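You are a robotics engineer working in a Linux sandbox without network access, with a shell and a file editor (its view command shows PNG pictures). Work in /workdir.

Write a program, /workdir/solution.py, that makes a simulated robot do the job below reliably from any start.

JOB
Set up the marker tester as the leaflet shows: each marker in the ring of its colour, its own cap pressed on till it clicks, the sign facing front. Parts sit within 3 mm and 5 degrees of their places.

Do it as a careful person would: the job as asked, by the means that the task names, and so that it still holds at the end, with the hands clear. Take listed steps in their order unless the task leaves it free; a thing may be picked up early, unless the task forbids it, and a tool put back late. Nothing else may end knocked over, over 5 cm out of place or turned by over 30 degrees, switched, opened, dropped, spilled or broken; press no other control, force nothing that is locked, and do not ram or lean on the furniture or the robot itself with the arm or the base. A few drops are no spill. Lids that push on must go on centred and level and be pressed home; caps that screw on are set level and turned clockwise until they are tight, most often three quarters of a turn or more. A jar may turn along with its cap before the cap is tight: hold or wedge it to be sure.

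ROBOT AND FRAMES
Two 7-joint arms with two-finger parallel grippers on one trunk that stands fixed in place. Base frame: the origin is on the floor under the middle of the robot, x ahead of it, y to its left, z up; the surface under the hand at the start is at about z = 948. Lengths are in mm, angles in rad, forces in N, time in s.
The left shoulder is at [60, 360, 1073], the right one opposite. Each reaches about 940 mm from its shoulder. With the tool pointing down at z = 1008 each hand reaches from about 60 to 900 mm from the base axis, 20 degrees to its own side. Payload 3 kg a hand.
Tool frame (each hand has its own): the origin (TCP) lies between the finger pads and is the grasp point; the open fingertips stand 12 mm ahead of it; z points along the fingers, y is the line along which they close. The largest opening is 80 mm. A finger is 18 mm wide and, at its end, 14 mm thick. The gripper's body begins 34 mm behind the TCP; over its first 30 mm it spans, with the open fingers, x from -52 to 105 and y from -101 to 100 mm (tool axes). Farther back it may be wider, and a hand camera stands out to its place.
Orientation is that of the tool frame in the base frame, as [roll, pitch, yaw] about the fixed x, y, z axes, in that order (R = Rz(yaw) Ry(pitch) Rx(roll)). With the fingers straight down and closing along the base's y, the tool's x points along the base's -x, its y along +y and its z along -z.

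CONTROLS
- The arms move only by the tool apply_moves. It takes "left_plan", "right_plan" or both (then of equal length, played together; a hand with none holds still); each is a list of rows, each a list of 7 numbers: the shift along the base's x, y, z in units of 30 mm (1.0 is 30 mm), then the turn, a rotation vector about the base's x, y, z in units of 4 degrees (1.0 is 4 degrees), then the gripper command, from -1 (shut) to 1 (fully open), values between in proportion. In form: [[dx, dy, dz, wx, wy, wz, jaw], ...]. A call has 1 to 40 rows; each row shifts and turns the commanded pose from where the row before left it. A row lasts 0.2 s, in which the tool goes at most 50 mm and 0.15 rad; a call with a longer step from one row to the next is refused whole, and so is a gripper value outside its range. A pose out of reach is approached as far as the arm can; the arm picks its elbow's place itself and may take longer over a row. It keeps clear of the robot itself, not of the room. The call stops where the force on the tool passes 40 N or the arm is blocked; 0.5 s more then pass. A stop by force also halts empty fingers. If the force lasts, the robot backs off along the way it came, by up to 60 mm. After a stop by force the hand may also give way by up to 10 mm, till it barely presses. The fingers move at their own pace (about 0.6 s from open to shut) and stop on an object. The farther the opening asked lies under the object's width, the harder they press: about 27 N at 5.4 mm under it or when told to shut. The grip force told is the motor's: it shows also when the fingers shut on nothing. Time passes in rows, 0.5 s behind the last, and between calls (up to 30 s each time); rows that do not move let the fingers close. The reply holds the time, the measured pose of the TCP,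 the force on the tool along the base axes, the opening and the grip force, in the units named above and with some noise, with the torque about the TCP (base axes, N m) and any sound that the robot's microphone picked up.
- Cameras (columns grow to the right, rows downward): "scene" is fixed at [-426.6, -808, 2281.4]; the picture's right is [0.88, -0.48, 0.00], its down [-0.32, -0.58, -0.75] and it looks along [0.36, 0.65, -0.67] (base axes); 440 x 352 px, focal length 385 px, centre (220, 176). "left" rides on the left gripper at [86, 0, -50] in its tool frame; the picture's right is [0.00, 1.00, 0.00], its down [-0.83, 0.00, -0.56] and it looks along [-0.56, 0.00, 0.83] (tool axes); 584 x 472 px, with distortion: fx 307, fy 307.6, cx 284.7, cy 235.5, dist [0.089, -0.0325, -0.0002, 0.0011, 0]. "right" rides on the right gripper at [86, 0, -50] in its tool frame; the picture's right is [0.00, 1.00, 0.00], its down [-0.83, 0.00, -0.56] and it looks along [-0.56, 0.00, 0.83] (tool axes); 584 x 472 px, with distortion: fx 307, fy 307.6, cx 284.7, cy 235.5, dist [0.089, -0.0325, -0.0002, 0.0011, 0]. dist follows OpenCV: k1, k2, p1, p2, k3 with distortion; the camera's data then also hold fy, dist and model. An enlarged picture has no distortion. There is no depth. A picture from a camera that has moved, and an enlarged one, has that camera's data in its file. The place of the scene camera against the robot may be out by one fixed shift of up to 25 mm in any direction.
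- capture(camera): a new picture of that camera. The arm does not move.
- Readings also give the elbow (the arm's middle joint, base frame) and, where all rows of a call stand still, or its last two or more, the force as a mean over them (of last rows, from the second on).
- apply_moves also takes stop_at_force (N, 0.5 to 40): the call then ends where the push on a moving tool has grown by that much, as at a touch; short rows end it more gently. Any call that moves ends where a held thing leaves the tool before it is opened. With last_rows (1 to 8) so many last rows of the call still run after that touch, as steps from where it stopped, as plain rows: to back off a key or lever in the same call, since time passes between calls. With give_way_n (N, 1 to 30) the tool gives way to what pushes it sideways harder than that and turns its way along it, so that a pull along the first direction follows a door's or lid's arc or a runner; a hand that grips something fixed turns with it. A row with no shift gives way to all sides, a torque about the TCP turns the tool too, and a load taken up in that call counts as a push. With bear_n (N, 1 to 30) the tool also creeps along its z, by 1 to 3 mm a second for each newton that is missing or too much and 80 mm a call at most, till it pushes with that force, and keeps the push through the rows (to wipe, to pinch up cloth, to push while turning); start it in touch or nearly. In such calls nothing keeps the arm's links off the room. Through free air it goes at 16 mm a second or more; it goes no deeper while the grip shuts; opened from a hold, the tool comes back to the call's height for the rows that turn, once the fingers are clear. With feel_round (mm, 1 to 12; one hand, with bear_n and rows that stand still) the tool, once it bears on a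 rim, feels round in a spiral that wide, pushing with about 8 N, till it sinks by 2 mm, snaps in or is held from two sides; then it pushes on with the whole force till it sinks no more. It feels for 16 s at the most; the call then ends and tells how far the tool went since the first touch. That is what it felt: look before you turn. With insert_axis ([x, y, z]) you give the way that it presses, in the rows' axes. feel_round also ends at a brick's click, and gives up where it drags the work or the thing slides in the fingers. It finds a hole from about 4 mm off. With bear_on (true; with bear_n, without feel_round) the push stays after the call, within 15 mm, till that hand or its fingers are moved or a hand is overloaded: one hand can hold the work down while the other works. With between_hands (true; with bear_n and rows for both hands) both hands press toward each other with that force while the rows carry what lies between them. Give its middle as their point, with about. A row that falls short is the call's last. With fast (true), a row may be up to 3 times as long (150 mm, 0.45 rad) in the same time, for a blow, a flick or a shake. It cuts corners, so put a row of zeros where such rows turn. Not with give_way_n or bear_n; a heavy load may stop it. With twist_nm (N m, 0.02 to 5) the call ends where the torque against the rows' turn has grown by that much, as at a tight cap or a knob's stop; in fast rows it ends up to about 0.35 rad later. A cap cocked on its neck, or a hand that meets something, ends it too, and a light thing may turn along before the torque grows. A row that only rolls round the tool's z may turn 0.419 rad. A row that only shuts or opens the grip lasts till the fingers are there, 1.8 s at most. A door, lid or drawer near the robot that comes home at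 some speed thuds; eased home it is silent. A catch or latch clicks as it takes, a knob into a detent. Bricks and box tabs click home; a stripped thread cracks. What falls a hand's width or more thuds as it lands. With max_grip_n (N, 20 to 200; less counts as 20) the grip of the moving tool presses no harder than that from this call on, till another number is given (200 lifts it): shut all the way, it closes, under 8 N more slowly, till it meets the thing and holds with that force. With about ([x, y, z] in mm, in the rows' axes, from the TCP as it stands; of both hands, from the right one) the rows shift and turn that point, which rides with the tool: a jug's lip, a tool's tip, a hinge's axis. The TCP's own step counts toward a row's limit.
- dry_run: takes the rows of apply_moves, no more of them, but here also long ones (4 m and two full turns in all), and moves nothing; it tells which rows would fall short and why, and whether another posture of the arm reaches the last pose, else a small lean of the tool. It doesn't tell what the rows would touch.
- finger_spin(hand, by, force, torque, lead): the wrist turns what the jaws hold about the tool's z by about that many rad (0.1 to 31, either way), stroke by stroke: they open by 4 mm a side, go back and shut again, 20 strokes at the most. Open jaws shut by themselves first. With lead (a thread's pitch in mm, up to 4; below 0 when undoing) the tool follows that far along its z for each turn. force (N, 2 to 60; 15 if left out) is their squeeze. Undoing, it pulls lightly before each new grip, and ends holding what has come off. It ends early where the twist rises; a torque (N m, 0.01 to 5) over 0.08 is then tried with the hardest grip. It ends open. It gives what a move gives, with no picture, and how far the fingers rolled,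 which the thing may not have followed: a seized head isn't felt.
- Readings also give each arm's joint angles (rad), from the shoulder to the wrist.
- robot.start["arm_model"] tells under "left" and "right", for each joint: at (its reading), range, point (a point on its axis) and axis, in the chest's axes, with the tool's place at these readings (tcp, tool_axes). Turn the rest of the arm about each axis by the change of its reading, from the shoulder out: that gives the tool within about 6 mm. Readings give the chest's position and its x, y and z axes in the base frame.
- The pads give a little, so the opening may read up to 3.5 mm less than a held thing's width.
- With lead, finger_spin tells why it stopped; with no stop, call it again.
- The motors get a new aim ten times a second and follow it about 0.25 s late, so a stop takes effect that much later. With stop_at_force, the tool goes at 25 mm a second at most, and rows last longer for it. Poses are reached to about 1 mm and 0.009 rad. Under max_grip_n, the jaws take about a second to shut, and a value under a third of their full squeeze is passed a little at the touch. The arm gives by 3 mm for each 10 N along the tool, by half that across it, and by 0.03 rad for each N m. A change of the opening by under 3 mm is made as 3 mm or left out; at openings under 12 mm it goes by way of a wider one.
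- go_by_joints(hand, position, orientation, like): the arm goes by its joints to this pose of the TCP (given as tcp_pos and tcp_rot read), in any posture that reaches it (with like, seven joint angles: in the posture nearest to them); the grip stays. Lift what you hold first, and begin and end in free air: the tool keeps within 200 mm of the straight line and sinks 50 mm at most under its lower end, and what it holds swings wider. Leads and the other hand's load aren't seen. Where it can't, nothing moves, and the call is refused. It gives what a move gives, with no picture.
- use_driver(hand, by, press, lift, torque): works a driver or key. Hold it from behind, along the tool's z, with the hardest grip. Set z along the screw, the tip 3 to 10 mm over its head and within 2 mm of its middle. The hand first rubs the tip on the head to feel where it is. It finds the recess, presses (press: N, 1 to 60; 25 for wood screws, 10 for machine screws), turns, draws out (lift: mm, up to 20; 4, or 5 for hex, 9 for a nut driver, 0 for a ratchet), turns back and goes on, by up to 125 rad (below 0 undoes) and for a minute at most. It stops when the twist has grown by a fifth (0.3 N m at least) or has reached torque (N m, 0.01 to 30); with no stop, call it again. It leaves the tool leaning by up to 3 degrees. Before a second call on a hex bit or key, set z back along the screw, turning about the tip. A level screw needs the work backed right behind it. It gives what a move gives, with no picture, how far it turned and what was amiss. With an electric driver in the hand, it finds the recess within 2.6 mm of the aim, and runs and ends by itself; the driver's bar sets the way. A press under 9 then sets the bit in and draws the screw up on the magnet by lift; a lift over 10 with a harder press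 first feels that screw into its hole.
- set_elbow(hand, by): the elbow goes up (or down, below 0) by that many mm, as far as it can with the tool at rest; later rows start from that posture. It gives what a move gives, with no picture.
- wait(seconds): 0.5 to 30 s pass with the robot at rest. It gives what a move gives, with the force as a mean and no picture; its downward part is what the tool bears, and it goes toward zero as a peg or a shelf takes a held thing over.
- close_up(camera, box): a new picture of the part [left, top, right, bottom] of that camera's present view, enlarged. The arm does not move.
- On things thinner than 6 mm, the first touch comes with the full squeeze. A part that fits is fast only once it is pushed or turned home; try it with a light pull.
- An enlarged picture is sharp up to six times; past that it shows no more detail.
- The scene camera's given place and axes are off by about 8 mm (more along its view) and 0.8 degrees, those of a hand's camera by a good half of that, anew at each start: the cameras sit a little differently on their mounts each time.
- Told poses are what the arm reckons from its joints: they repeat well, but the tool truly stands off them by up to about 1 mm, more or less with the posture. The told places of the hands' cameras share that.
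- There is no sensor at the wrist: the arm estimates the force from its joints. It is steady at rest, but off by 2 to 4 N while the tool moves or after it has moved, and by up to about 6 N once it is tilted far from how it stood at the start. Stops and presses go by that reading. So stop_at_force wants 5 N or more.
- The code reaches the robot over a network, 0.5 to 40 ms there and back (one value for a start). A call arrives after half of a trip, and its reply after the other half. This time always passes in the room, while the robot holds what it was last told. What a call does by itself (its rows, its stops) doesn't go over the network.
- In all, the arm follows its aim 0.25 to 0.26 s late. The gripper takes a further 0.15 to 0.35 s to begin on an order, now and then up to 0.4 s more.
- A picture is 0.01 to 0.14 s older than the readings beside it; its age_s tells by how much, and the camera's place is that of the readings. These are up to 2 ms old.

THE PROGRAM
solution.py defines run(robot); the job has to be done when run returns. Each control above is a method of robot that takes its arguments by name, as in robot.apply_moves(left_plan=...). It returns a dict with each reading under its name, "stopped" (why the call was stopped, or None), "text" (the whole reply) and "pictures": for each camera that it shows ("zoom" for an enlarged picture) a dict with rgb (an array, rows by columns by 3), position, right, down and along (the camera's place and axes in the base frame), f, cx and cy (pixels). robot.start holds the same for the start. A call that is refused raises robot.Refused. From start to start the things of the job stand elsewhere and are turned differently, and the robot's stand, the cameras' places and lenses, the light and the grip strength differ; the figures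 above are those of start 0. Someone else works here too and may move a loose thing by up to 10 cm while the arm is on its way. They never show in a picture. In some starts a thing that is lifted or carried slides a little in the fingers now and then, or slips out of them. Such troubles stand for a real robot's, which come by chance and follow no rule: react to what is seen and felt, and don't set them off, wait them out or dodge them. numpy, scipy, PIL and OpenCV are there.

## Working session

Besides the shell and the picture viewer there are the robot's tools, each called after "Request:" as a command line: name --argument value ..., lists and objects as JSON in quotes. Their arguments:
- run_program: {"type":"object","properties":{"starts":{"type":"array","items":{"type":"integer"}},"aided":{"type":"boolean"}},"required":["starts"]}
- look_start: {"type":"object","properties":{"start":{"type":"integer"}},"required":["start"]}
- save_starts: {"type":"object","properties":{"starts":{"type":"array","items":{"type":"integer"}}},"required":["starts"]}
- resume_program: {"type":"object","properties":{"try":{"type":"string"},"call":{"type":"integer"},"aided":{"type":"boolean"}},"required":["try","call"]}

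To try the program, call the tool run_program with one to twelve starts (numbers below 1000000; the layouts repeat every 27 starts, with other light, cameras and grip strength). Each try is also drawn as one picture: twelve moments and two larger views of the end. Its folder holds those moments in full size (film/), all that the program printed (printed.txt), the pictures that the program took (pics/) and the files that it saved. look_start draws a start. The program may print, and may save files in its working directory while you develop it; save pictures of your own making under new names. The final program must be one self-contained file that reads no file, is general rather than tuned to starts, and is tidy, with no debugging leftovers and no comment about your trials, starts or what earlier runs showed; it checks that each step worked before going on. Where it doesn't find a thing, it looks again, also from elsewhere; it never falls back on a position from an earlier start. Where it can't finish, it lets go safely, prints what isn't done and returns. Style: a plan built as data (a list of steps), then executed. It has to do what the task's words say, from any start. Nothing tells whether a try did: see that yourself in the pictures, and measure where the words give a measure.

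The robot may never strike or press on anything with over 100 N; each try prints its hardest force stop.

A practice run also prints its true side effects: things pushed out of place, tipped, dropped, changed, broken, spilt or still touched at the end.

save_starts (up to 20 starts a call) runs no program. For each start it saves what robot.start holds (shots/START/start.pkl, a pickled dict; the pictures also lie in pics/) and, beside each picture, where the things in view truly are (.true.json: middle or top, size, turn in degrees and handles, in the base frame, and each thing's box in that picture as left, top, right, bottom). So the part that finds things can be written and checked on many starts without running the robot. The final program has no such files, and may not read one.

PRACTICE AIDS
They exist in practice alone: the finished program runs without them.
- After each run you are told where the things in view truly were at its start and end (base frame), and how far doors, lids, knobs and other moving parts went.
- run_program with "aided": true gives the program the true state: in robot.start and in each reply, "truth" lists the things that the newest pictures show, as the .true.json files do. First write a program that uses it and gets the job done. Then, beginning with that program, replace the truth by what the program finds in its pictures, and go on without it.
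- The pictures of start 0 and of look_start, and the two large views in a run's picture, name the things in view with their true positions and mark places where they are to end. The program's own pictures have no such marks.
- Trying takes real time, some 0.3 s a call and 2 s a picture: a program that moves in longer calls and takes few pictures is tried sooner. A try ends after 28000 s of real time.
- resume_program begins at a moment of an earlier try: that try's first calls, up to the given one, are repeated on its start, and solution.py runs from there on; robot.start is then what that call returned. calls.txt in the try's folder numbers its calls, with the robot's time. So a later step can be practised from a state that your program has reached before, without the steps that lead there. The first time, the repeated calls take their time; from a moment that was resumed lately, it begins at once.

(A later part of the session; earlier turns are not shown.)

```bash
cd /workdir; ls; wc -l dev/*.py; cat dev/build.sh; cat dev/p1.py
```

```text
data
dev
pics
runs
shots
solution.py
start0
    15 dev/collect.py
    33 dev/colstat.py
    98 dev/dbg.py
    47 dev/geo.py
    19 dev/held.py
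    21 dev/layouts.py
    48 dev/lib.py
    45 dev/mc.py
    13 dev/mont.py
    40 dev/off.py
   519 dev/p1.py
   244 dev/p2.py
   493 dev/p3.py
   303 dev/p4.py
    49 dev/plancheck.py
    21 dev/prof.py
    29 dev/rect.py
    38 dev/vis0.py
  2075 total
cd /workdir; cat dev/p1.py dev/p2.py dev/p3.py dev/p4.py > solution.py
[ "$1" = final ] || cat dev/dbg.py >> solution.py
python3 -c "import ast;ast.parse(open('/workdir/solution.py').read())" && wc -l solution.py
"""Sets up the marker tester in the leaflet's order: back row of markers, their caps, front row, their caps, sign.

Lengths are in mm and angles in degrees. Everything is found with the hand cameras, which are first calibrated on
the stand's rings. Grips and routes are chosen against a model of the hand and of what has been seen.
"""
import itertools
from dataclasses import dataclass

import cv2
import numpy as np
from scipy.ndimage import gaussian_filter1d, maximum_filter
from scipy.optimize import least_squares
from scipy.sparse.csgraph import dijkstra
from scipy.spatial import ConvexHull
from scipy.spatial.transform import Rotation

# ---------------------------------------------------------------- geometry

UP = np.array([0.0, 0.0, 1.0])
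DOWN = np.diag([-1.0, 1.0, -1.0])


class Trouble(Exception):
    """A check failed; the step has to be tried afresh."""


class NoRoute(Trouble):
    """An arm can't get to a pose; it has not moved."""


def unit(v):
    return v / np.maximum(np.linalg.norm(v, axis=-1, keepdims=True), 1e-9)


def dot(a, b):
    return np.sum(a * b, axis=-1)


def turn(vector):
    """Rotation matrices from rotation vectors."""
    return Rotation.from_rotvec(np.array(vector, float), degrees=True).as_matrix()


def about(axis, angle):
    """Rotation matrices about the x, y or z axis."""
    return turn(np.multiply.outer(angle, np.eye(3)["xyz".index(axis)]))


def turn_vector(R):
    return Rotation.from_matrix(R).as_rotvec(degrees=True)


def swing(a, b):
    """The shortest rotation vector that takes direction a to direction b."""
    normal = np.cross(a, b) + [0.0, 1e-7, 0.0]
    return unit(normal) * np.degrees(np.arctan2(np.linalg.norm(normal, axis=-1), dot(a, b)))[..., None]


def heading(v):
    return np.degrees(np.arctan2(v[..., 1], v[..., 0]))


def wrap(angle):
    return (angle + 180) % 360 - 180


def pointing(azimuth, tilt):
    """The tool's orientation with the fingers tilted from straight down toward an azimuth, the camera below them."""
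    return about("z", azimuth) @ about("y", -np.asarray(tilt, float)) @ DOWN


def grid(*axes):
    """All combinations of the given values, one to a row."""
    return np.stack(np.meshgrid(*axes, indexing="ij"), -1).reshape(-1, len(axes)).astype(float)


class Pose:
    """A rigid placement, or a batch of them."""

    def __init__(self, p=(0, 0, 0), R=np.eye(3)):
        self.p, self.R = np.asarray(p, float), np.asarray(R, float)

    def __matmul__(self, other):
        return Pose(self.p + np.einsum("...ij,...j->...i", self.R, other.p), self.R @ other.R)

    def __call__(self, points):
        return np.asarray(points, float) @ self.R.T + self.p

    def __getitem__(self, index):
        return Pose(self.p[index], self.R[index])

    @property
    def axis(self):
        return self.R[..., 2]

    def inverse(self):
        back = np.swapaxes(self.R, -1, -2)
        return Pose(-np.einsum("...ij,...j->...i", back, self.p), back)

    def raised(self, by):
        return Pose(self.p + np.multiply.outer(by, UP), self.R)

    def nudged(self, change, pivot=(0, 0, 0)):
        """Shifted along and turned about its own axes, the turn being about a pivot."""
        R = turn(change[3:])
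        return self @ Pose(change[:3] + pivot - R @ pivot, R)


def batch(poses):
    return Pose([pose.p for pose in poses], [pose.R for pose in poses])


def lathe(profile, sides=32):
    """Points on a body of revolution given as (height, radius) pairs."""
    angles = np.linspace(0, 2 * np.pi, sides, endpoint=False)
    return np.array([(r * np.cos(a), r * np.sin(a), h) for h, r in profile for a in angles])


def block(xs, ys, zs, spacing):
    """Points on the top and the sides of a box."""
    points = grid(*(np.linspace(lo, hi, int(np.ceil((hi - lo) / spacing)) + 1) for lo, hi in (xs, ys, zs)))
    return points[np.isin(points[:, 0], xs) | np.isin(points[:, 1], ys) | (points[:, 2] == zs[1])]


# ---------------------------------------------------------------- the kit's shapes
# The kit's frame lies under the middle of the stand, on the board; x points to its back, y to the left.

TABLE_HEIGHT, BOARD_THICKNESS = 948.0, 11.0
BOARD = ((-171, 139), (-310, 310), (-BOARD_THICKNESS, 0))
TIERS = [((-58, -10), (-85, 85), (0, 35)), ((-10, 58), (-85, 85), (0, 55))]
RACK = ((-117, 74), (148, 260), (0, 24))
NEST = ((-68, 68), (-96, 96), (0, 7))
HOLDER = ((-40, 68), (-292, -268), (0, 24))
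PEGS = grid((-91, -21, 49), (-215, -155), (0,))
RINGS = np.array([(x, y, z) for x, z in ((13, 55), (-33, 35)) for y in (52, 0, -52)], float)
ROWS = (range(0, 3), range(3, 6))
RING_OUTSIDE, RING_INSIDE, HOLE_DEPTH = 18.4, 11.1, 27.5
SLOT_FLOOR, SLOT_DEPTH = np.array([49.0, 0.0, 35.0]), 20.0
BARREL_LENGTH, MARKER_LENGTH, CAP_LENGTH = 92.0, 127.0, 46.4
SIGN_HALF_WIDTH, SIGN_HEIGHT = 77.0, 175.0

FIXTURES = np.vstack(
    [block(*box, 7) for box in TIERS] + [block(*box, 10) for box in (RACK, NEST, HOLDER)]
    + [peg + lathe([(7, 6.1), (13, 6.1), (14.3, 4)], 12) for peg in PEGS]
    + [grid((137,), range(-170, 291, 12), (30, 55, 78))]
    + [grid((150 + 0.72 * rise,), range(-170, 291, 20), (80 + rise,)) for rise in range(0, 270, 20)])
STORES = np.vstack([block(*RACK[:2], (0, MARKER_LENGTH), 14), block((-66, 94), HOLDER[1], (0, SIGN_HEIGHT), 14)])


@dataclass(frozen=True, eq=False)
class Shape:
    """A part's form. Its z runs up from the end that goes in first; the sign's print faces its -x."""
    name: str
    length: float          # of the coloured body
    width: float           # between the fingers
    outline: np.ndarray    # corners of the coloured body
    surface: np.ndarray    # points on the whole part
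    core: tuple            # the whole part as a rounded box: middle, half sizes, radius


MARKER = Shape("marker", BARREL_LENGTH, 18.0, lathe([(0.2, 8), (1.2, 8.85), (91.3, 8.85), (92, 8.4)]),
               lathe([(h, 9) for h in np.linspace(0, 92, 12)] + [(100, 7.3), (108, 7.3), (119, 3.3), (127, 1)], 10),
               ((0, 0, 63.5), (0, 0, 58), 9.0))
NECK, NIB = lathe([(92, 7.25), (108, 7.25), (118.5, 3)]), lathe([(118.5, 2.3), (122, 2.3), (127, 0.6)], 12)
CAP = Shape("cap", CAP_LENGTH, 19.5, lathe([(0.3, 9.75), (35, 9.75), (46.1, 8.95)]),
            lathe([(h, 9.75) for h in np.linspace(0, 46.4, 8)] + [(46.4, 4)], 14),
            ((0, 0, 23.2), (0, 0, 17), 10.0))
SIGN = Shape("sign", SIGN_HEIGHT, 3.0, grid((-1.5, 1.5), (-SIGN_HALF_WIDTH, SIGN_HALF_WIDTH), (0, SIGN_HEIGHT)),
             grid((0,), np.linspace(-SIGN_HALF_WIDTH, SIGN_HALF_WIDTH, 21), np.linspace(0, SIGN_HEIGHT, 23)),
             ((0, 0, SIGN_HEIGHT / 2), (1.5, SIGN_HALF_WIDTH, SIGN_HEIGHT / 2), 0.0))


@dataclass(eq=False)
class Part:
    shape: Shape
    colour: str = None
    ring: int = None
    pose: Pose = None      # where it was last seen or felt
    known: bool = False    # whether it is believed to be there still
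    ends_known: bool = False
    clicked: bool = False  # whether it was heard to click while it was held
    done: bool = False
    troubles: int = 0

    def __str__(self):
        return " ".join(filter(None, (self.colour, self.shape.name)))

    @property
    def middle(self):
        return self.pose((0, 0, self.shape.length / 2))

    @property
    def upright(self):
        return abs(self.pose.axis[2]) > 0.7

    @property
    def bodies(self):
        """The convex pieces that show in a picture, as corners and colour."""
        return [(self.shape.outline, self.colour)] + [(NECK, "white"), (NIB, self.colour)] * (self.shape is MARKER)


def end_for_end(pose, shape):
    return pose @ Pose((0, 0, shape.length), about("x", 180))


def inside(box, points, margin=0.0):
    (x0, x1), (y0, y1), _ = box
    x, y = points[..., 0], points[..., 1]
    return (x > x0 - margin) & (x < x1 + margin) & (y > y0 - margin) & (y < y1 + margin)


def support_height(points):
    """The height of what lies under points of the kit's frame."""
    height = np.full(points.shape[:-1], -BOARD_THICKNESS)
    for box in (BOARD, RACK, *TIERS):
        height[inside(box, points)] = box[2][1]
    return height


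# ---------------------------------------------------------------- vision

BOARD_RGB = np.array([130.0, 112.0, 79.0])
HUES = {"red": (1, 16, 0.45), "orange": (26, 8, 0.7), "green": (120, 45, 0.24),
        "blue": (225, 26, 0.24), "purple": (293, 38, 0.22)}    # middle, half range, least saturation
COLOURS = (*HUES, "black")


def ramp(value, middle, width):
    return np.clip(0.5 + (value - middle) / width, 0, 1)


class View:
    """A picture with its camera's corrected pose and colour balance."""

    def __init__(self, picture, mount=np.zeros(6), gain=1.0):
        left, _, right = np.linalg.svd(np.array([picture[k] for k in ("right", "down", "along")]).T)
        self.picture = picture
        self.told = Pose(picture["position"], left @ right)
        self.camera = self.told.nudged(mount)
        self.rgb = cv2.GaussianBlur(np.float32(picture["rgb"] * gain), (0, 0), 0.6)
        self.maps = {}

    def project(self, points, camera=None):
        lens, local = self.picture, (camera or self.camera).inverse()(points)
        x, y = (local[..., i] / np.maximum(local[..., 2], 1.0) for i in (0, 1))
        if "dist" in lens:
            k1, k2, p1, p2, k3 = lens["dist"]
            rr = np.minimum(x * x + y * y, 2.0)
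            bulge = 1 + rr * (k1 + rr * (k2 + rr * k3))
            x, y = (x * bulge + 2 * p1 * x * y + p2 * (rr + 2 * x * x),
                    y * bulge + 2 * p2 * x * y + p1 * (rr + 2 * y * y))
        return np.stack([lens["f"] * x + lens["cx"], lens.get("fy", lens["f"]) * y + lens["cy"]], -1)

    def scale(self, points):
        """Pixels per mm at these points."""
        return self.picture["f"] / np.maximum(dot(points - self.camera.p, self.camera.axis), 1.0)

    def shows(self, pixels, border=2):
        return np.all((pixels >= border) & (pixels <= np.array(self.rgb.shape[1::-1]) - 1 - border), axis=-1)

    @staticmethod
    def read(image, pixels):
        """The image's values at these pixels; zero outside it."""
        flat = np.float32(pixels).reshape(-1, 2)
        rows = np.resize(flat, (len(flat) // 1000 + 1, 1000, 2))
        values = cv2.remap(image, rows, None, cv2.INTER_LINEAR).reshape(-1, *image.shape[2:])
        return values[:len(flat)].reshape(*pixels.shape[:-1], *image.shape[2:])

    def likeness(self, colour):
        """For each pixel, from 0 to 1, how well it shows this colour."""
        if colour not in self.maps:
            hue, saturation, value = cv2.split(cv2.cvtColor(self.rgb / 255, cv2.COLOR_RGB2HSV))
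            value, chroma = value * 255, value * saturation * 255
            if colour == "black":
                mirrors_wood = abs(hue - 37) < 15
                like = ramp(-value, -58, 20) * ramp(-chroma, np.where(mirrors_wood, -28, -19), 10)
            elif colour == "white":
                like = ramp(value, 65, 20) * ramp(-saturation, -0.25, 0.1)
            else:
                middle, spread, least = HUES[colour.removeprefix("shaded ")]
                like = ramp(-abs(wrap(hue - middle)), -spread, 6) * ramp(saturation, least, 0.12)
                like *= ramp(value, 62, 30) if colour == "orange" else ramp(chroma, 11, 6)
            self.maps[colour] = np.float32(like)
        return self.maps[colour]

    def share(self, colour, points):
        return self.read(self.likeness(colour), self.project(points))


def silhouette(view, bodies, pose, spacing):
    """For each convex body: its colour, points on its outline that no nearer body hides, and their outward normals."""
    nearer, eye = [], pose.inverse()(view.camera.p)
    for corners, colour in sorted(bodies, key=lambda body: max(body[0][:, 2].min() - eye[2], eye[2] - body[0][:, 2].max())):
        pixels = view.project(pose(corners))
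        hull = ConvexHull(pixels, qhull_options="QJ")
        ring = np.append(hull.vertices, hull.vertices[0])
        edges = np.diff(pixels[ring], axis=0)
        along = np.append(0, np.cumsum(np.linalg.norm(edges, axis=1))) / view.scale(pose(corners.mean(0)))
        at = np.linspace(0, along[-1], int(np.clip(along[-1] / spacing, 4, 200)), endpoint=False)
        points = np.stack([np.interp(at, along, corners[ring, i]) for i in range(3)], 1)
        normals = unit(edges[np.searchsorted(along, at, "right") - 1, ::-1] * (1, -1))
        spots = view.project(pose(points))
        free = view.shows(spots, 6)
        for sides in nearer:
            free &= (spots @ sides[:, :2].T + sides[:, 2]).max(1) > 2
        nearer.append(hull.equations)
        yield colour, points[free], normals[free]


def find_edges(view, points, normals, colour, reach):
    """Looks up to `reach` mm along the normals for the body's edge. Gives the pixels found and which are trustworthy."""
    scale = np.median(view.scale(points))
    half = int(2 * max(reach * scale, 1.5)) + 6
    steps = 0.5 * np.arange(-half, half + 1)
    start = view.project(points)
    lines = start[:, None] + normals[:, None] * steps[:, None]
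    if colour and reach > 1:
        strength = -60 * gaussian_filter1d(view.read(view.likeness(colour), lines), 2.5, axis=1, order=1)
    else:
        strength = np.linalg.norm(gaussian_filter1d(view.read(view.rgb, lines), 2, axis=1, order=1), axis=2)
    peak = 4 + (strength * (1 - 0.3 * (steps / steps[-1]) ** 2))[:, 4:-4].argmax(1)
    before, best, after = (strength[np.arange(len(points)), peak + i] for i in (-1, 0, 1))
    offset = steps[peak] + 0.25 * (before - after) / np.minimum(before - 2 * best + after, -1e-6)
    good = (best >= np.maximum(before, after)) & (best > 1.2) & view.shows(lines[:, [0, -1]], 0).all(1)
    found = start + normals * np.where(good, offset, 0)[:, None]
    if colour:
        within = found[:, None] - normals[:, None] * (1.5 + scale * np.array([[0.5], [1.5], [2.5], [4]]))
        good &= view.read(view.likeness(colour), within).max(1) > 0.4
    return found, good


def evened(start, found, normals, limit):
    """Edges found on a rod's two flanks, without the error in its width that their gloss brings."""
    wider, side = dot(found - start, normals), dot(normals, normals[:1]) > 0
    if min(side.sum(), (~side).sum()) < 3:
        return found
    return found - normals * np.clip((np.median(wider[side]) + np.median(wider[~side])) / 2, -limit, limit)


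@dataclass
class Fit:
    pose: Pose
    quality: float = 0.0    # the share of the outline in view that has an edge where the pose puts it
    ends: float = 0.0       # the same share at that end of a rod which fits worse
    misfit: float = 1.0


def fit(views, bodies, guess, spread, reaches=(5, 2.5, 1.2, 0.7), usable=None, start=None):
    """Moves a set of convex bodies (corners, colour) until their outlines lie on the edges in the pictures.

    `spread` tells how far the pose may be from the guess, along and about its own axes, and `usable` picks
    the points of the outline that nothing hides. A rod's flanks only tell where its axis is, not how near.
    """
    everything = np.vstack([corners for corners, _ in bodies])
    pivot, spacing = everything.mean(0), np.linalg.norm(np.ptp(everything, axis=0)) / 60
    change = np.zeros(6) if start is None else start
    for reach in reaches:
        pose, seen, tally = guess.nudged(change, pivot), [], []
        for view in views:
            for colour, points, normals in silhouette(view, bodies, pose, spacing):
                placed = pose(points)
                keep = usable(view, placed) if usable and len(points) else np.ones(len(points), bool)
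                if not keep.any():
                    continue
                found, good = find_edges(view, placed, normals, colour, reach)
                pixels, scale = view.project(placed), view.scale(placed)[:, None]
                flank = ~np.isin(points[:, 2], everything[:, 2]) & (np.hypot(*points.T[:2]) < 10)
                good, glossy = good & keep, good & keep & flank
                found[glossy] = evened(pixels[glossy], found[glossy], normals[glossy], 0.7 * scale[glossy])
                points[flank, :2] = 0
                found += view.project(pose(points)) - pixels
                seen.append((view, points[good], found[good], (normals / (scale + 1.3))[good]))
                tally.append((keep, good, keep & ~flank & (points[:, 2] < 10), keep & ~flank & (points[:, 2] > 10)))
        if sum(len(points) for _, points, _, _ in seen) < 12:
            return Fit(guess)

        def gaps(trial):
            moved = guess.nudged(trial, pivot)
            return np.concatenate([dot(view.project(moved(points)) - found, weights)
                                   for view, points, found, weights in seen])

        def residuals(trial):
            gap = gaps(trial) / (0.25 * reach)
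            return np.append(0.5 * np.sign(gap) * np.sqrt(np.log1p(gap * gap)), trial / spread)

        change = least_squares(residuals, change, method="lm", max_nfev=120).x
    keep, good, *ends = np.hstack(tally)
    gap, total = abs(gaps(change)), max(keep.sum(), 0.6 * len(keep), 50 * len(views))
    return Fit(guess.nudged(change, pivot), np.sum(gap < 0.5) / total,
               min((np.sum(gap[end[good]] < 0.5) + 1) / (end.sum() + 2) for end in ends),
               1 - np.sum(np.exp(-(gap / 0.3) ** 2)) / total)


def ring_band(radius, centre=(0, 0, 0)):
    return lathe([(0, radius)], 16) + centre


def ring_bodies(colours):
    return [(lathe([(0, RING_OUTSIDE)], 64) + ring, colour) for ring, colour in zip(RINGS, colours)]


def search_stand(view):
    """The stand's rough pose in a wide picture, from its pattern of six rings, or None."""
    step = 2.0
    xs, ys = np.arange(380, 940, step), np.arange(-560, 600, step)
    marked = np.maximum.reduce([view.likeness(colour) for colour in COLOURS])
    radius = step * np.hypot(*np.mgrid[-13:14, -13:14])
    band = np.float32((radius > RING_INSIDE + 1) & (radius < RING_OUTSIDE - 1))
    around = np.float32((radius > RING_OUTSIDE + 2) & (radius < RING_OUTSIDE + 7))
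    level, ringness = TABLE_HEIGHT + BOARD_THICKNESS, {}
    for z in set(RINGS[:, 2]):
        plan = view.read(marked, view.project(grid(xs, ys, (level + z,)))).reshape(len(xs), len(ys))
        ringness[z] = cv2.filter2D(plan, -1, band / band.sum() - around / around.sum())
    best, pose = 0.42, None
    for yaw in range(-60, 61, 3):
        offsets = np.rint(RINGS @ about("z", yaw).T / step).astype(int)
        score = np.mean([np.roll(ringness[ring[2]], -offset[:2], (0, 1)) for ring, offset in zip(RINGS, offsets)], 0)
        i, j = np.unravel_index(score.argmax(), score.shape)
        if score[i, j] > best:
            best, pose = score[i, j], Pose((xs[i], ys[j], level), about("z", yaw))
    return pose


def read_ring_colours(view, kit):
    """Gives each ring the colour that it shows, each colour once."""
    shares = [{colour: view.share(colour, kit(ring_band(14.7, ring))).mean() for colour in COLOURS} for ring in RINGS]
    return max(itertools.permutations(COLOURS), key=lambda order: sum(s[c] for s, c in zip(shares, order)))


def rod_pattern(part):
    """What a picture of a rod should and should not show: colour, weight, places along it and to its sides."""
    length, radius = part.shape.length, part.shape.width / 2
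    body, beside = length * np.linspace(0.1, 0.9, 5), (-radius - 4, radius + 4)
    pattern = [(part.colour, 1.0, grid(body, (-0.7 * radius, 0, 0.7 * radius))), (part.colour, -0.6, grid(body, beside))]
    if part.shape is CAP:
        return pattern + [(part.colour, -0.3, grid((-11, length + 11), (0,)))]
    return pattern + [("white", 0.6, grid((98, 107), (-4, 4))), ("white", -0.3, grid((100, 112), beside)),
                      ("white", -0.3, grid((70, 80), (-6, 6))), (part.colour, 0.3, grid((120, 123), (0,)))]


def search_rod(views, part, kit, others):
    """Rough poses of a marker or cap, the likeliest first. `others` are things of its colour that are accounted for."""
    maps = [{colour: view.likeness(colour).copy() for colour in (part.colour, "white")} for view in views]
    for (view, like), corners in itertools.product(zip(views, maps), others):
        if np.all(view.scale(corners) < 30):
            cv2.fillConvexPoly(like[part.colour], cv2.convexHull(np.int32(view.project(corners))), 0.15)
    spots = grid(np.arange(-290, 150, 3), np.arange(-420, 420, 3), (0,))
    floor, anchor = support_height(spots), 0.85 * BARREL_LENGTH if part.shape is MARKER else CAP_LENGTH / 2
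    yaws = range(0, 360 if part.shape is MARKER else 180, 10)
    options = [(floor + part.shape.width / 2, [about("z", yaw) @ about("y", 90) for yaw in yaws]),
               (np.where(inside(RACK, spots) & (part.shape is MARKER), 0, floor) + anchor, [np.eye(3)])]
    found = []
    for height, turns in options:
        anchors = kit(spots + np.outer(height, UP))
        pixels = [view.project(anchors) for view in views]
        lit = np.prod([(view.read(cv2.blur(like[part.colour], (9, 9)), at) + 0.1) * view.shows(at)
                       for view, like, at in zip(views, maps, pixels)], 0) ** (1 / len(views))
        anchors = anchors[np.argsort(-lit)[:min(1200, np.sum(lit > 0.2))]]
        for R in turns if len(anchors) else ():
            axis, score = R[:, 2], 0
            for (view, like), (colour, weight, places) in itertools.product(zip(views, maps), rod_pattern(part)):
                across = unit(np.cross(anchors - view.camera.p, axis))
                points = anchors + (places[:, :1, None] - anchor) * axis + places[:, 1:, None] * across
                score += weight * view.read(like[colour], view.project(points)).mean(0) / len(views)
            found.append((score.max(), Pose(anchors[score.argmax()] - anchor * axis, R)))
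    return [pose for score, pose in sorted(found, key=lambda item: -item[0])[:3] if score > 0.3]


def fit_held_rod(view, part, guess):
    """The pose of a rod in the camera's own fingers, or None. If it has slid or tipped, its ends show how far."""
    shape, colour = part.shape, "shaded orange" if part.colour == "orange" else part.colour
    eye, grip = guess.inverse()([view.camera.p, view.tool.p])
    slide, tip = grid(np.linspace(-14, 14, 57), np.linspace(-21, 21, 85) if shape is MARKER else (0,)).T
    tipped = about("y", tip)
    poses = guess @ Pose(grip - tipped @ grip + slide[:, None] * tipped[..., 2], tipped)
    near_side = about("z", heading(eye) + np.arange(-45, 46, 15))[..., 0] * (shape.width / 2 - 0.5)

    def at(image, *heights):
        points = np.vstack([near_side + h * UP for h in heights])
        return view.read(image, view.project(poses.p[:, None] + points @ np.swapaxes(poses.R, 1, 2)))

    score = -np.hypot(slide, tip) / 100
    for end, inward in ((0, 1), (shape.length, -1)):
        step = np.linalg.norm(at(view.rgb, end + inward) - at(view.rgb, end - inward), axis=2)
        score += np.tanh(np.median(step, axis=1) / 30) * at(view.likeness(colour), *end + inward * np.array((1, 3, 6))).mean(1)
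    peaks = np.nonzero(score == maximum_filter(score.reshape(57, -1), 5).ravel())[0]
    best, to_beat = None, 0.4
    for start in [guess, *(poses[i] for i in peaks[np.argsort(-score[peaks])[:10]])]:
        found = fit([view], [(shape.outline, colour), *part.bodies[1:]], start, np.array([0.7, 0.4, 1.5, 0.7, 1.5, 0.01]),
                    (1, 1, 0.5), past_fingers)
        if found.quality + found.ends > to_beat:
            best, to_beat = found.pose, found.quality + found.ends + 0.1
            if found.quality > 0.7 and found.ends > 0.55:
                break
    return best


def mouth_evidence(views, part, usable):
    """Above zero where the cap's mouth is at the end where its pose has it; a size of one or more is a clear sign.

    A mouth is darker than its rim, and the closed end tapers.
    """
    sides = (part.pose, end_for_end(part.pose, CAP))
    fits = [fit(views, part.bodies, side, np.array([1, 1, 1, 2, 2, 0.01]), (0.7, 0.7), usable) for side in sides]
    evidence = (fits[1].misfit - fits[0].misfit) / 0.1
    for view, (sign, side) in itertools.product(views, zip((1, -1), sides)):
        facing = dot(unit(side.p - view.camera.p), side.axis)
        bore, rim = side(lathe([(0, 2), (0, 4), (0, 6)], 24)), side(lathe([(0, 8.4)], 24))
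        if facing > 0.35 and view.shows(view.project(side.p), 20) and usable(view, bore).mean() > 0.8:
            bore, rim = (view.read(view.rgb, view.project(points)).sum(1) for points in (bore, rim))
            darkness = 1 - np.percentile(bore, 30) / np.median(rim)
            evidence += sign * facing * np.clip((darkness - 0.14) / 0.1, -1, 1)
    return evidence


def shows_print(views, pose):
    """Whether the sign's face in these views, its -x one, bears the coloured strokes."""
    face = pose(grid((-1.5,), range(-55, 56, 2), range(60, 150)))
    return sum(view.share(colour, face).mean() for view in views for colour in ("red", "green", "blue")) > 0.02
```

```bash
cd /workdir; cat dev/p2.py
```

```text
# ---------------------------------------------------------------- arms

UPPER_ARM, FOREARM, FOREARM_KINK, WRIST_BACK, WRIST_ASIDE = 326.6, 392.8, 0.21, 207.0, 88.0
PAD_MIDDLE = 3.0
HAND_BOXES = [(Pose((-39.5, 0, -65.5)), (13.5, 22, 20.5)),             # behind the palm
              (Pose((96, 0, -68), about("y", -34)), (15, 15, 15)),     # camera
              (Pose((56, 0, -85), about("y", -25)), (34, 6, 6))]       # its stalk
HAND_CORNERS = np.vstack([grid((-20, 20), (-101, 101), (-34,)), grid((-31, 31), (-101, 101), (-95, -150)),
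                          lathe([(-100, 45), (-290, 45)], 12)]
                         + [at(grid(*[(-h, h) for h in half])) for at, half in HAND_BOXES])
HAND_SURFACE = np.vstack([block((-31, 31), (-101, 101), (-150, -34), 24), block((-10, 10), (-60, 60), (-34, 12), 24),
                          lathe([(h, 45) for h in range(-290, -150, 25)], 10), HAND_CORNERS])
FAR = 30.0    # a clearance beyond which nothing is gained
TOUCH = 8.0    # N


def box_distance(*beyond):
    """The distance from a box, given how far a point lies beyond each pair of its faces."""
    return np.sqrt(sum(np.maximum(b, 0) ** 2 for b in beyond)) + np.minimum(np.maximum.reduce(beyond), 0)


def hand_distance(points, opening):
    """The distance of points of the tool's frame from the fingers, the palm, the camera and the wrist."""
    x, y, z = abs(points[:, 0]), abs(points[:, 1]), points[:, 2]
    out = y - opening / 2
    parts = [box_distance(x - np.where(z < -7, 10.5, 9), np.maximum(-out, out - 14.5 - np.clip(12 - z, 0, 34) / 3),
                          abs(z + 11) - 23),
             box_distance(x - np.clip(20 - (z + 34) / 5.5, 20, 31), y - 101, abs(z + 92) - 58),
             box_distance(np.hypot(x, y) - 45, abs(z + 195) - 95)]
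    parts += [box_distance(*(abs(at.inverse()(points)) - half).T) for at, half in HAND_BOXES]
    return np.minimum.reduce(parts)


def fingertip_height(R):
    """How high the lowest corner of the slightly open fingers is above the TCP."""
    return 12 * R[..., 2, 2] - abs(R[..., 2, :2]) @ (9, 29)


def segment_distance(points, a, b):
    """The least distance of the points from each of the segments a-b."""
    line = b - a
    along, squared = points @ line.T - dot(a, line), dot(points, points)[:, None] - 2 * points @ a.T + dot(a, a)
    share = np.clip(along / dot(line, line), 0, 1)
    return np.sqrt(abs(squared - 2 * share * along + share ** 2 * dot(line, line)).min(0, initial=1e6))


class Hand:
    """One arm with its gripper and camera."""

    def __init__(self, robot, side):
        self.robot, self.side = robot, side
        self.outward = 1 if side == "left" else -1
        self.reply = start = robot.start
        self.shoulder = np.add(start["chest position"], np.array(start["arm_model"][side]["point"][0]) @ start["chest axes"])
        self.opening = 80.0
        self.held = None          # the part in the fingers
        self.hold = None          # its pose in the tool's frame
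        self.mount, self.gain = np.zeros(6), 1.0
        self.lens = View(start["pictures"][side])
        self.eye = self.pose.inverse() @ self.lens.told

    def reading(self, name):
        return self.reply[f"{self.side}_{name}"]

    @property
    def pose(self):
        return Pose(self.reading("tcp_pos"), Rotation.from_euler("xyz", self.reading("tcp_rot")).as_matrix())

    def azimuth_to(self, point):
        return heading(point - self.shoulder)

    # -- the arm as a model

    def posture(self, tools):
        """For tool poses, with the elbow up: the elbow, the wrist, the way from it to the tool's axis, the wrist's bend."""
        hub = wrist = tools.p - WRIST_BACK * tools.axis
        for _ in range(4):
            line = unit(wrist - self.shoulder)
            upward = unit(UP - line * line[..., 2:])
            span = np.clip(np.linalg.norm(wrist - self.shoulder, axis=-1, keepdims=True), 150, UPPER_ARM + FOREARM - 1)
            dip = np.arccos((FOREARM ** 2 + span ** 2 - UPPER_ARM ** 2) / (2 * FOREARM * span))
            forearm = line * np.cos(dip + FOREARM_KINK) - upward * np.sin(dip + FOREARM_KINK)
            ahead = unit(forearm - tools.axis * dot(forearm, tools.axis)[..., None])
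            wrist = hub - WRIST_ASIDE * ahead
        elbow = wrist - FOREARM * (line * np.cos(dip) - upward * np.sin(dip))
        return elbow, wrist, ahead, np.degrees(np.arccos(np.clip(dot(forearm, tools.axis), -1, 1)))

    def roll(self, tools):
        """How far tool poses are turned about the fingers from the arm's own direction, counted outward."""
        yaw = heading(-(turn(swing(tools.axis, -UP)) @ tools.R)[..., 0])
        return wrap(self.outward * (yaw - self.azimuth_to(tools.p)) + 45) - 45

    def ease(self, tools):
        """How well tool poses are within the arm's range: mm of reach to spare, less near the joints' ends."""
        _, wrist, _, bend = self.posture(tools)
        spare = UPPER_ARM + FOREARM + 4 - np.linalg.norm(wrist - self.shoulder, axis=-1)
        roll = self.roll(tools)
        return np.minimum.reduce([spare, 115 - roll, roll + 210, 168 - bend])

    def surface(self):
        """Points on the hand and the forearm as they stand."""
        elbow, wrist, _, _ = self.posture(self.pose)
        forearm = Pose(wrist, turn(swing(UP, unit(elbow - wrist))))
        return np.vstack([self.pose(HAND_SURFACE), forearm(lathe([(h, 65) for h in range(-60, 400, 30)], 12))])

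    def clearance(self, tools, cloud, floor, opening, load=None):
        """The least distance of the hand, the forearm and a load (shape, hold) from the points and the floor."""
        opening = np.broadcast_to(opening, len(tools.p))
        least = np.full(len(tools.p), FAR)
        tall = cloud[cloud[:, 2] > floor + 50][::2]
        for first in range(0, len(least), 100):
            rows = slice(first, first + 100)
            some = tools[rows]
            local = np.float32(cloud) @ np.float32(some.R) - np.float32(some.p[:, None] @ some.R)
            near = (local[..., 2] < 12 + FAR) & (abs(local[..., 1]) < 101 + FAR) & (abs(local[..., 0] - 30) < 90 + FAR)
            pose_index = np.nonzero(near)[0]
            np.minimum.at(least[rows], pose_index, hand_distance(local[near], opening[rows][pose_index]))
            if load:
                middle, half, radius = load[0].core
                beyond = abs(load[1].inverse()(local) - middle) - half
                least[rows] = np.minimum(least[rows], box_distance(*np.moveaxis(beyond, -1, 0)).min(1) - radius)
        elbow, wrist, ahead, _ = self.posture(tools)
        inward = self.outward * np.cross(tools.axis, ahead)
        for end, radius in ((wrist + 78 * inward, 54), (wrist + 80 * ahead, 48), (elbow, 58)):
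            above = np.minimum(wrist[:, 2], end[:, 2]) - floor
            least = np.minimum(least, np.minimum(segment_distance(tall, wrist, end), above) - radius)
        lowest = np.minimum(fingertip_height(tools.R) + 5, (tools.R[:, 2] @ HAND_CORNERS.T).min(1))
        return np.minimum(least, tools.p[:, 2] + lowest - floor)

    def between(self, a, b, step, angle_step):
        """Poses from a to b; the hand rolls the way that its last joint allows."""
        tilts = [swing(-UP, pose.axis) for pose in (a, b)]
        yaws = [self.azimuth_to(pose.p) + self.outward * self.roll(pose) for pose in (a, b)]
        angle = np.linalg.norm(tilts[1] - tilts[0]) + abs(yaws[1] - yaws[0])
        count = int(max(1, np.ceil(np.linalg.norm(b.p - a.p) / step), np.ceil(angle / angle_step)))
        return [Pose(a.p + s * (b.p - a.p), turn(tilts[0] + s * (tilts[1] - tilts[0]))
                     @ about("z", yaws[0] + s * (yaws[1] - yaws[0])) @ DOWN) for s in np.arange(1, count + 1) / count]

    def along(self, start, stops, step, angle_step):
        return [pose for a, b in zip([start, *stops], stops) for pose in self.between(a, b, step, angle_step)]

    # -- moving

    def rows(self, poses):
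        jaw = float(np.clip(self.opening / 40 - 1, -1, 1))
        return [[*map(float, (b.p - a.p) / 30), *map(float, turn_vector(b.R @ a.R.T) / 4), jaw]
                for a, b in zip([self.pose, *poses], poses)]

    def can_follow(self, stops):
        rows = self.rows(self.along(self.pose, stops, 200, 40))[:40]
        return "fall short" not in self.robot.dry_run(**{f"{self.side}_plan": rows})["text"]

    def play(self, poses, **options):
        """Runs through at most 40 poses, a row for each. Tells whether the way was cut short."""
        self.reply = self.robot.apply_moves(**{f"{self.side}_plan": self.rows(poses)}, **options)
        if part := self.held:
            part.pose = self.pose @ self.hold
            part.clicked |= any(word in str(self.reply.get("heard")) for word in ("snap", "click"))
            if self.reading("opening") < 0.5 * part.shape.width:
                self.held, part.known = None, False
                part.pose = Pose(np.append(part.middle[:2], TABLE_HEIGHT), about("y", 90))
                raise Trouble(f"the {part} slipped out of the fingers")
        return bool(self.reply["stopped"])

    def miss(self, goal):
        """How far the fingers, and what they might hold, are from where a goal would have them."""
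        pose = self.pose
        return np.linalg.norm(pose.p - goal.p) + np.linalg.norm(turn_vector(pose.R @ goal.R.T))

    def follow(self, stops, slow=None, within=3.0):
        """Goes through free air by way of these poses, slowly where asked, and comes to rest at the last."""
        poses = []
        for i, (a, b) in enumerate(zip([self.pose, *stops], stops)):
            poses += self.between(a, b, *((14, 4) if slow is None or slow[i] else (36, 7))) + [b]
        for _ in range(len(poses) // 38 + 3):
            if self.play(poses[:38]):
                raise Trouble(f"the {self.side} hand was stopped on its way: {self.reply['stopped']}")
            if len(poses) <= 38 and self.miss(stops[-1]) < within:
                return
            poses = poses[38:] or stops[-1:]
            poses = self.between(self.pose, poses[0], 14, 4) + poses
        if self.miss(stops[-1]) > 5:
            raise Trouble(f"the {self.side} hand did not get where it was sent")

    def rise(self, by):
        self.follow([self.pose.raised(by)], within=8)

    def feel(self, goal):
        """Creeps toward the goal. Tells whether it touched something."""
        return self.play(self.between(self.pose, goal, 4.5, 3)[:40], stop_at_force=TOUCH)

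    def press_down(self, force):
        self.play([self.pose] * 8, bear_n=force, insert_axis=[0, 0, -1])

    def open(self, width):
        self.held = None
        if width != self.opening:
            self.opening = width
            self.play([self.pose])

    def grip(self, part, pick, hold, width):
        """Shuts the fingers on a part that should be about this wide; they centre it between them."""
        error, before = self.pose.inverse() @ pick, self.opening
        self.open(0.0)
        gap = self.reading("opening")
        if not max(width - 4, width / 2) < gap < width + 3:
            self.open(before)
            part.known = False
            raise Trouble(f"the fingers shut to {gap} mm on the {part}")
        self.held, self.hold = part, Pose(error.p * (1, 0, 1), about("y", turn_vector(error.R)[1])) @ hold

    # -- looking

    def picture(self, points=None):
        """A wide picture, or one enlarged on these points. The view also holds the tool's pose at that moment."""
        box = None
        if points is not None:
            pixels = self.lens.project(points, (self.pose @ self.eye).nudged(self.mount))
            size = np.array(self.lens.rgb.shape[1::-1]) - 1
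            half = size / 2 * np.clip(np.max(np.ptp(pixels, axis=0) / size) * 1.1, 1 / 6, 1)
            middle = np.clip((pixels.min(0) + pixels.max(0)) / 2, half, size - half)
            if half[0] < 0.42 * size[0]:
                box = [int(round(v)) for v in (*(middle - half), *(middle + half))]
        if box:
            picture = self.robot.close_up(camera=self.side, box=box)["pictures"]["zoom"]
        else:
            picture = self.robot.capture(camera=self.side)["pictures"][self.side]
        view = View(picture, self.mount, self.gain)
        view.tool, view.opening = view.told @ self.eye.inverse(), self.reading("opening")
        return view


def past_fingers(view, points):
    """Which points the view's own fingers don't hide or crowd."""
    ends, eye = view.tool.inverse()(points), view.tool.inverse()(view.camera.p)
    hidden = np.zeros(len(points), bool)
    for x in (11, 0, -11):
        share = np.clip((eye[0] - x) / np.maximum(eye[0] - ends[:, 0], 1e-3), 0, 1.1)
        _, y, z = (eye + share[:, None] * (ends - eye)).T
        out = abs(y) - view.opening / 2
        hidden |= (share < 1.1) & (z < 14.5) & (out > -2.5) & (out < 30)
    return ~hidden
```

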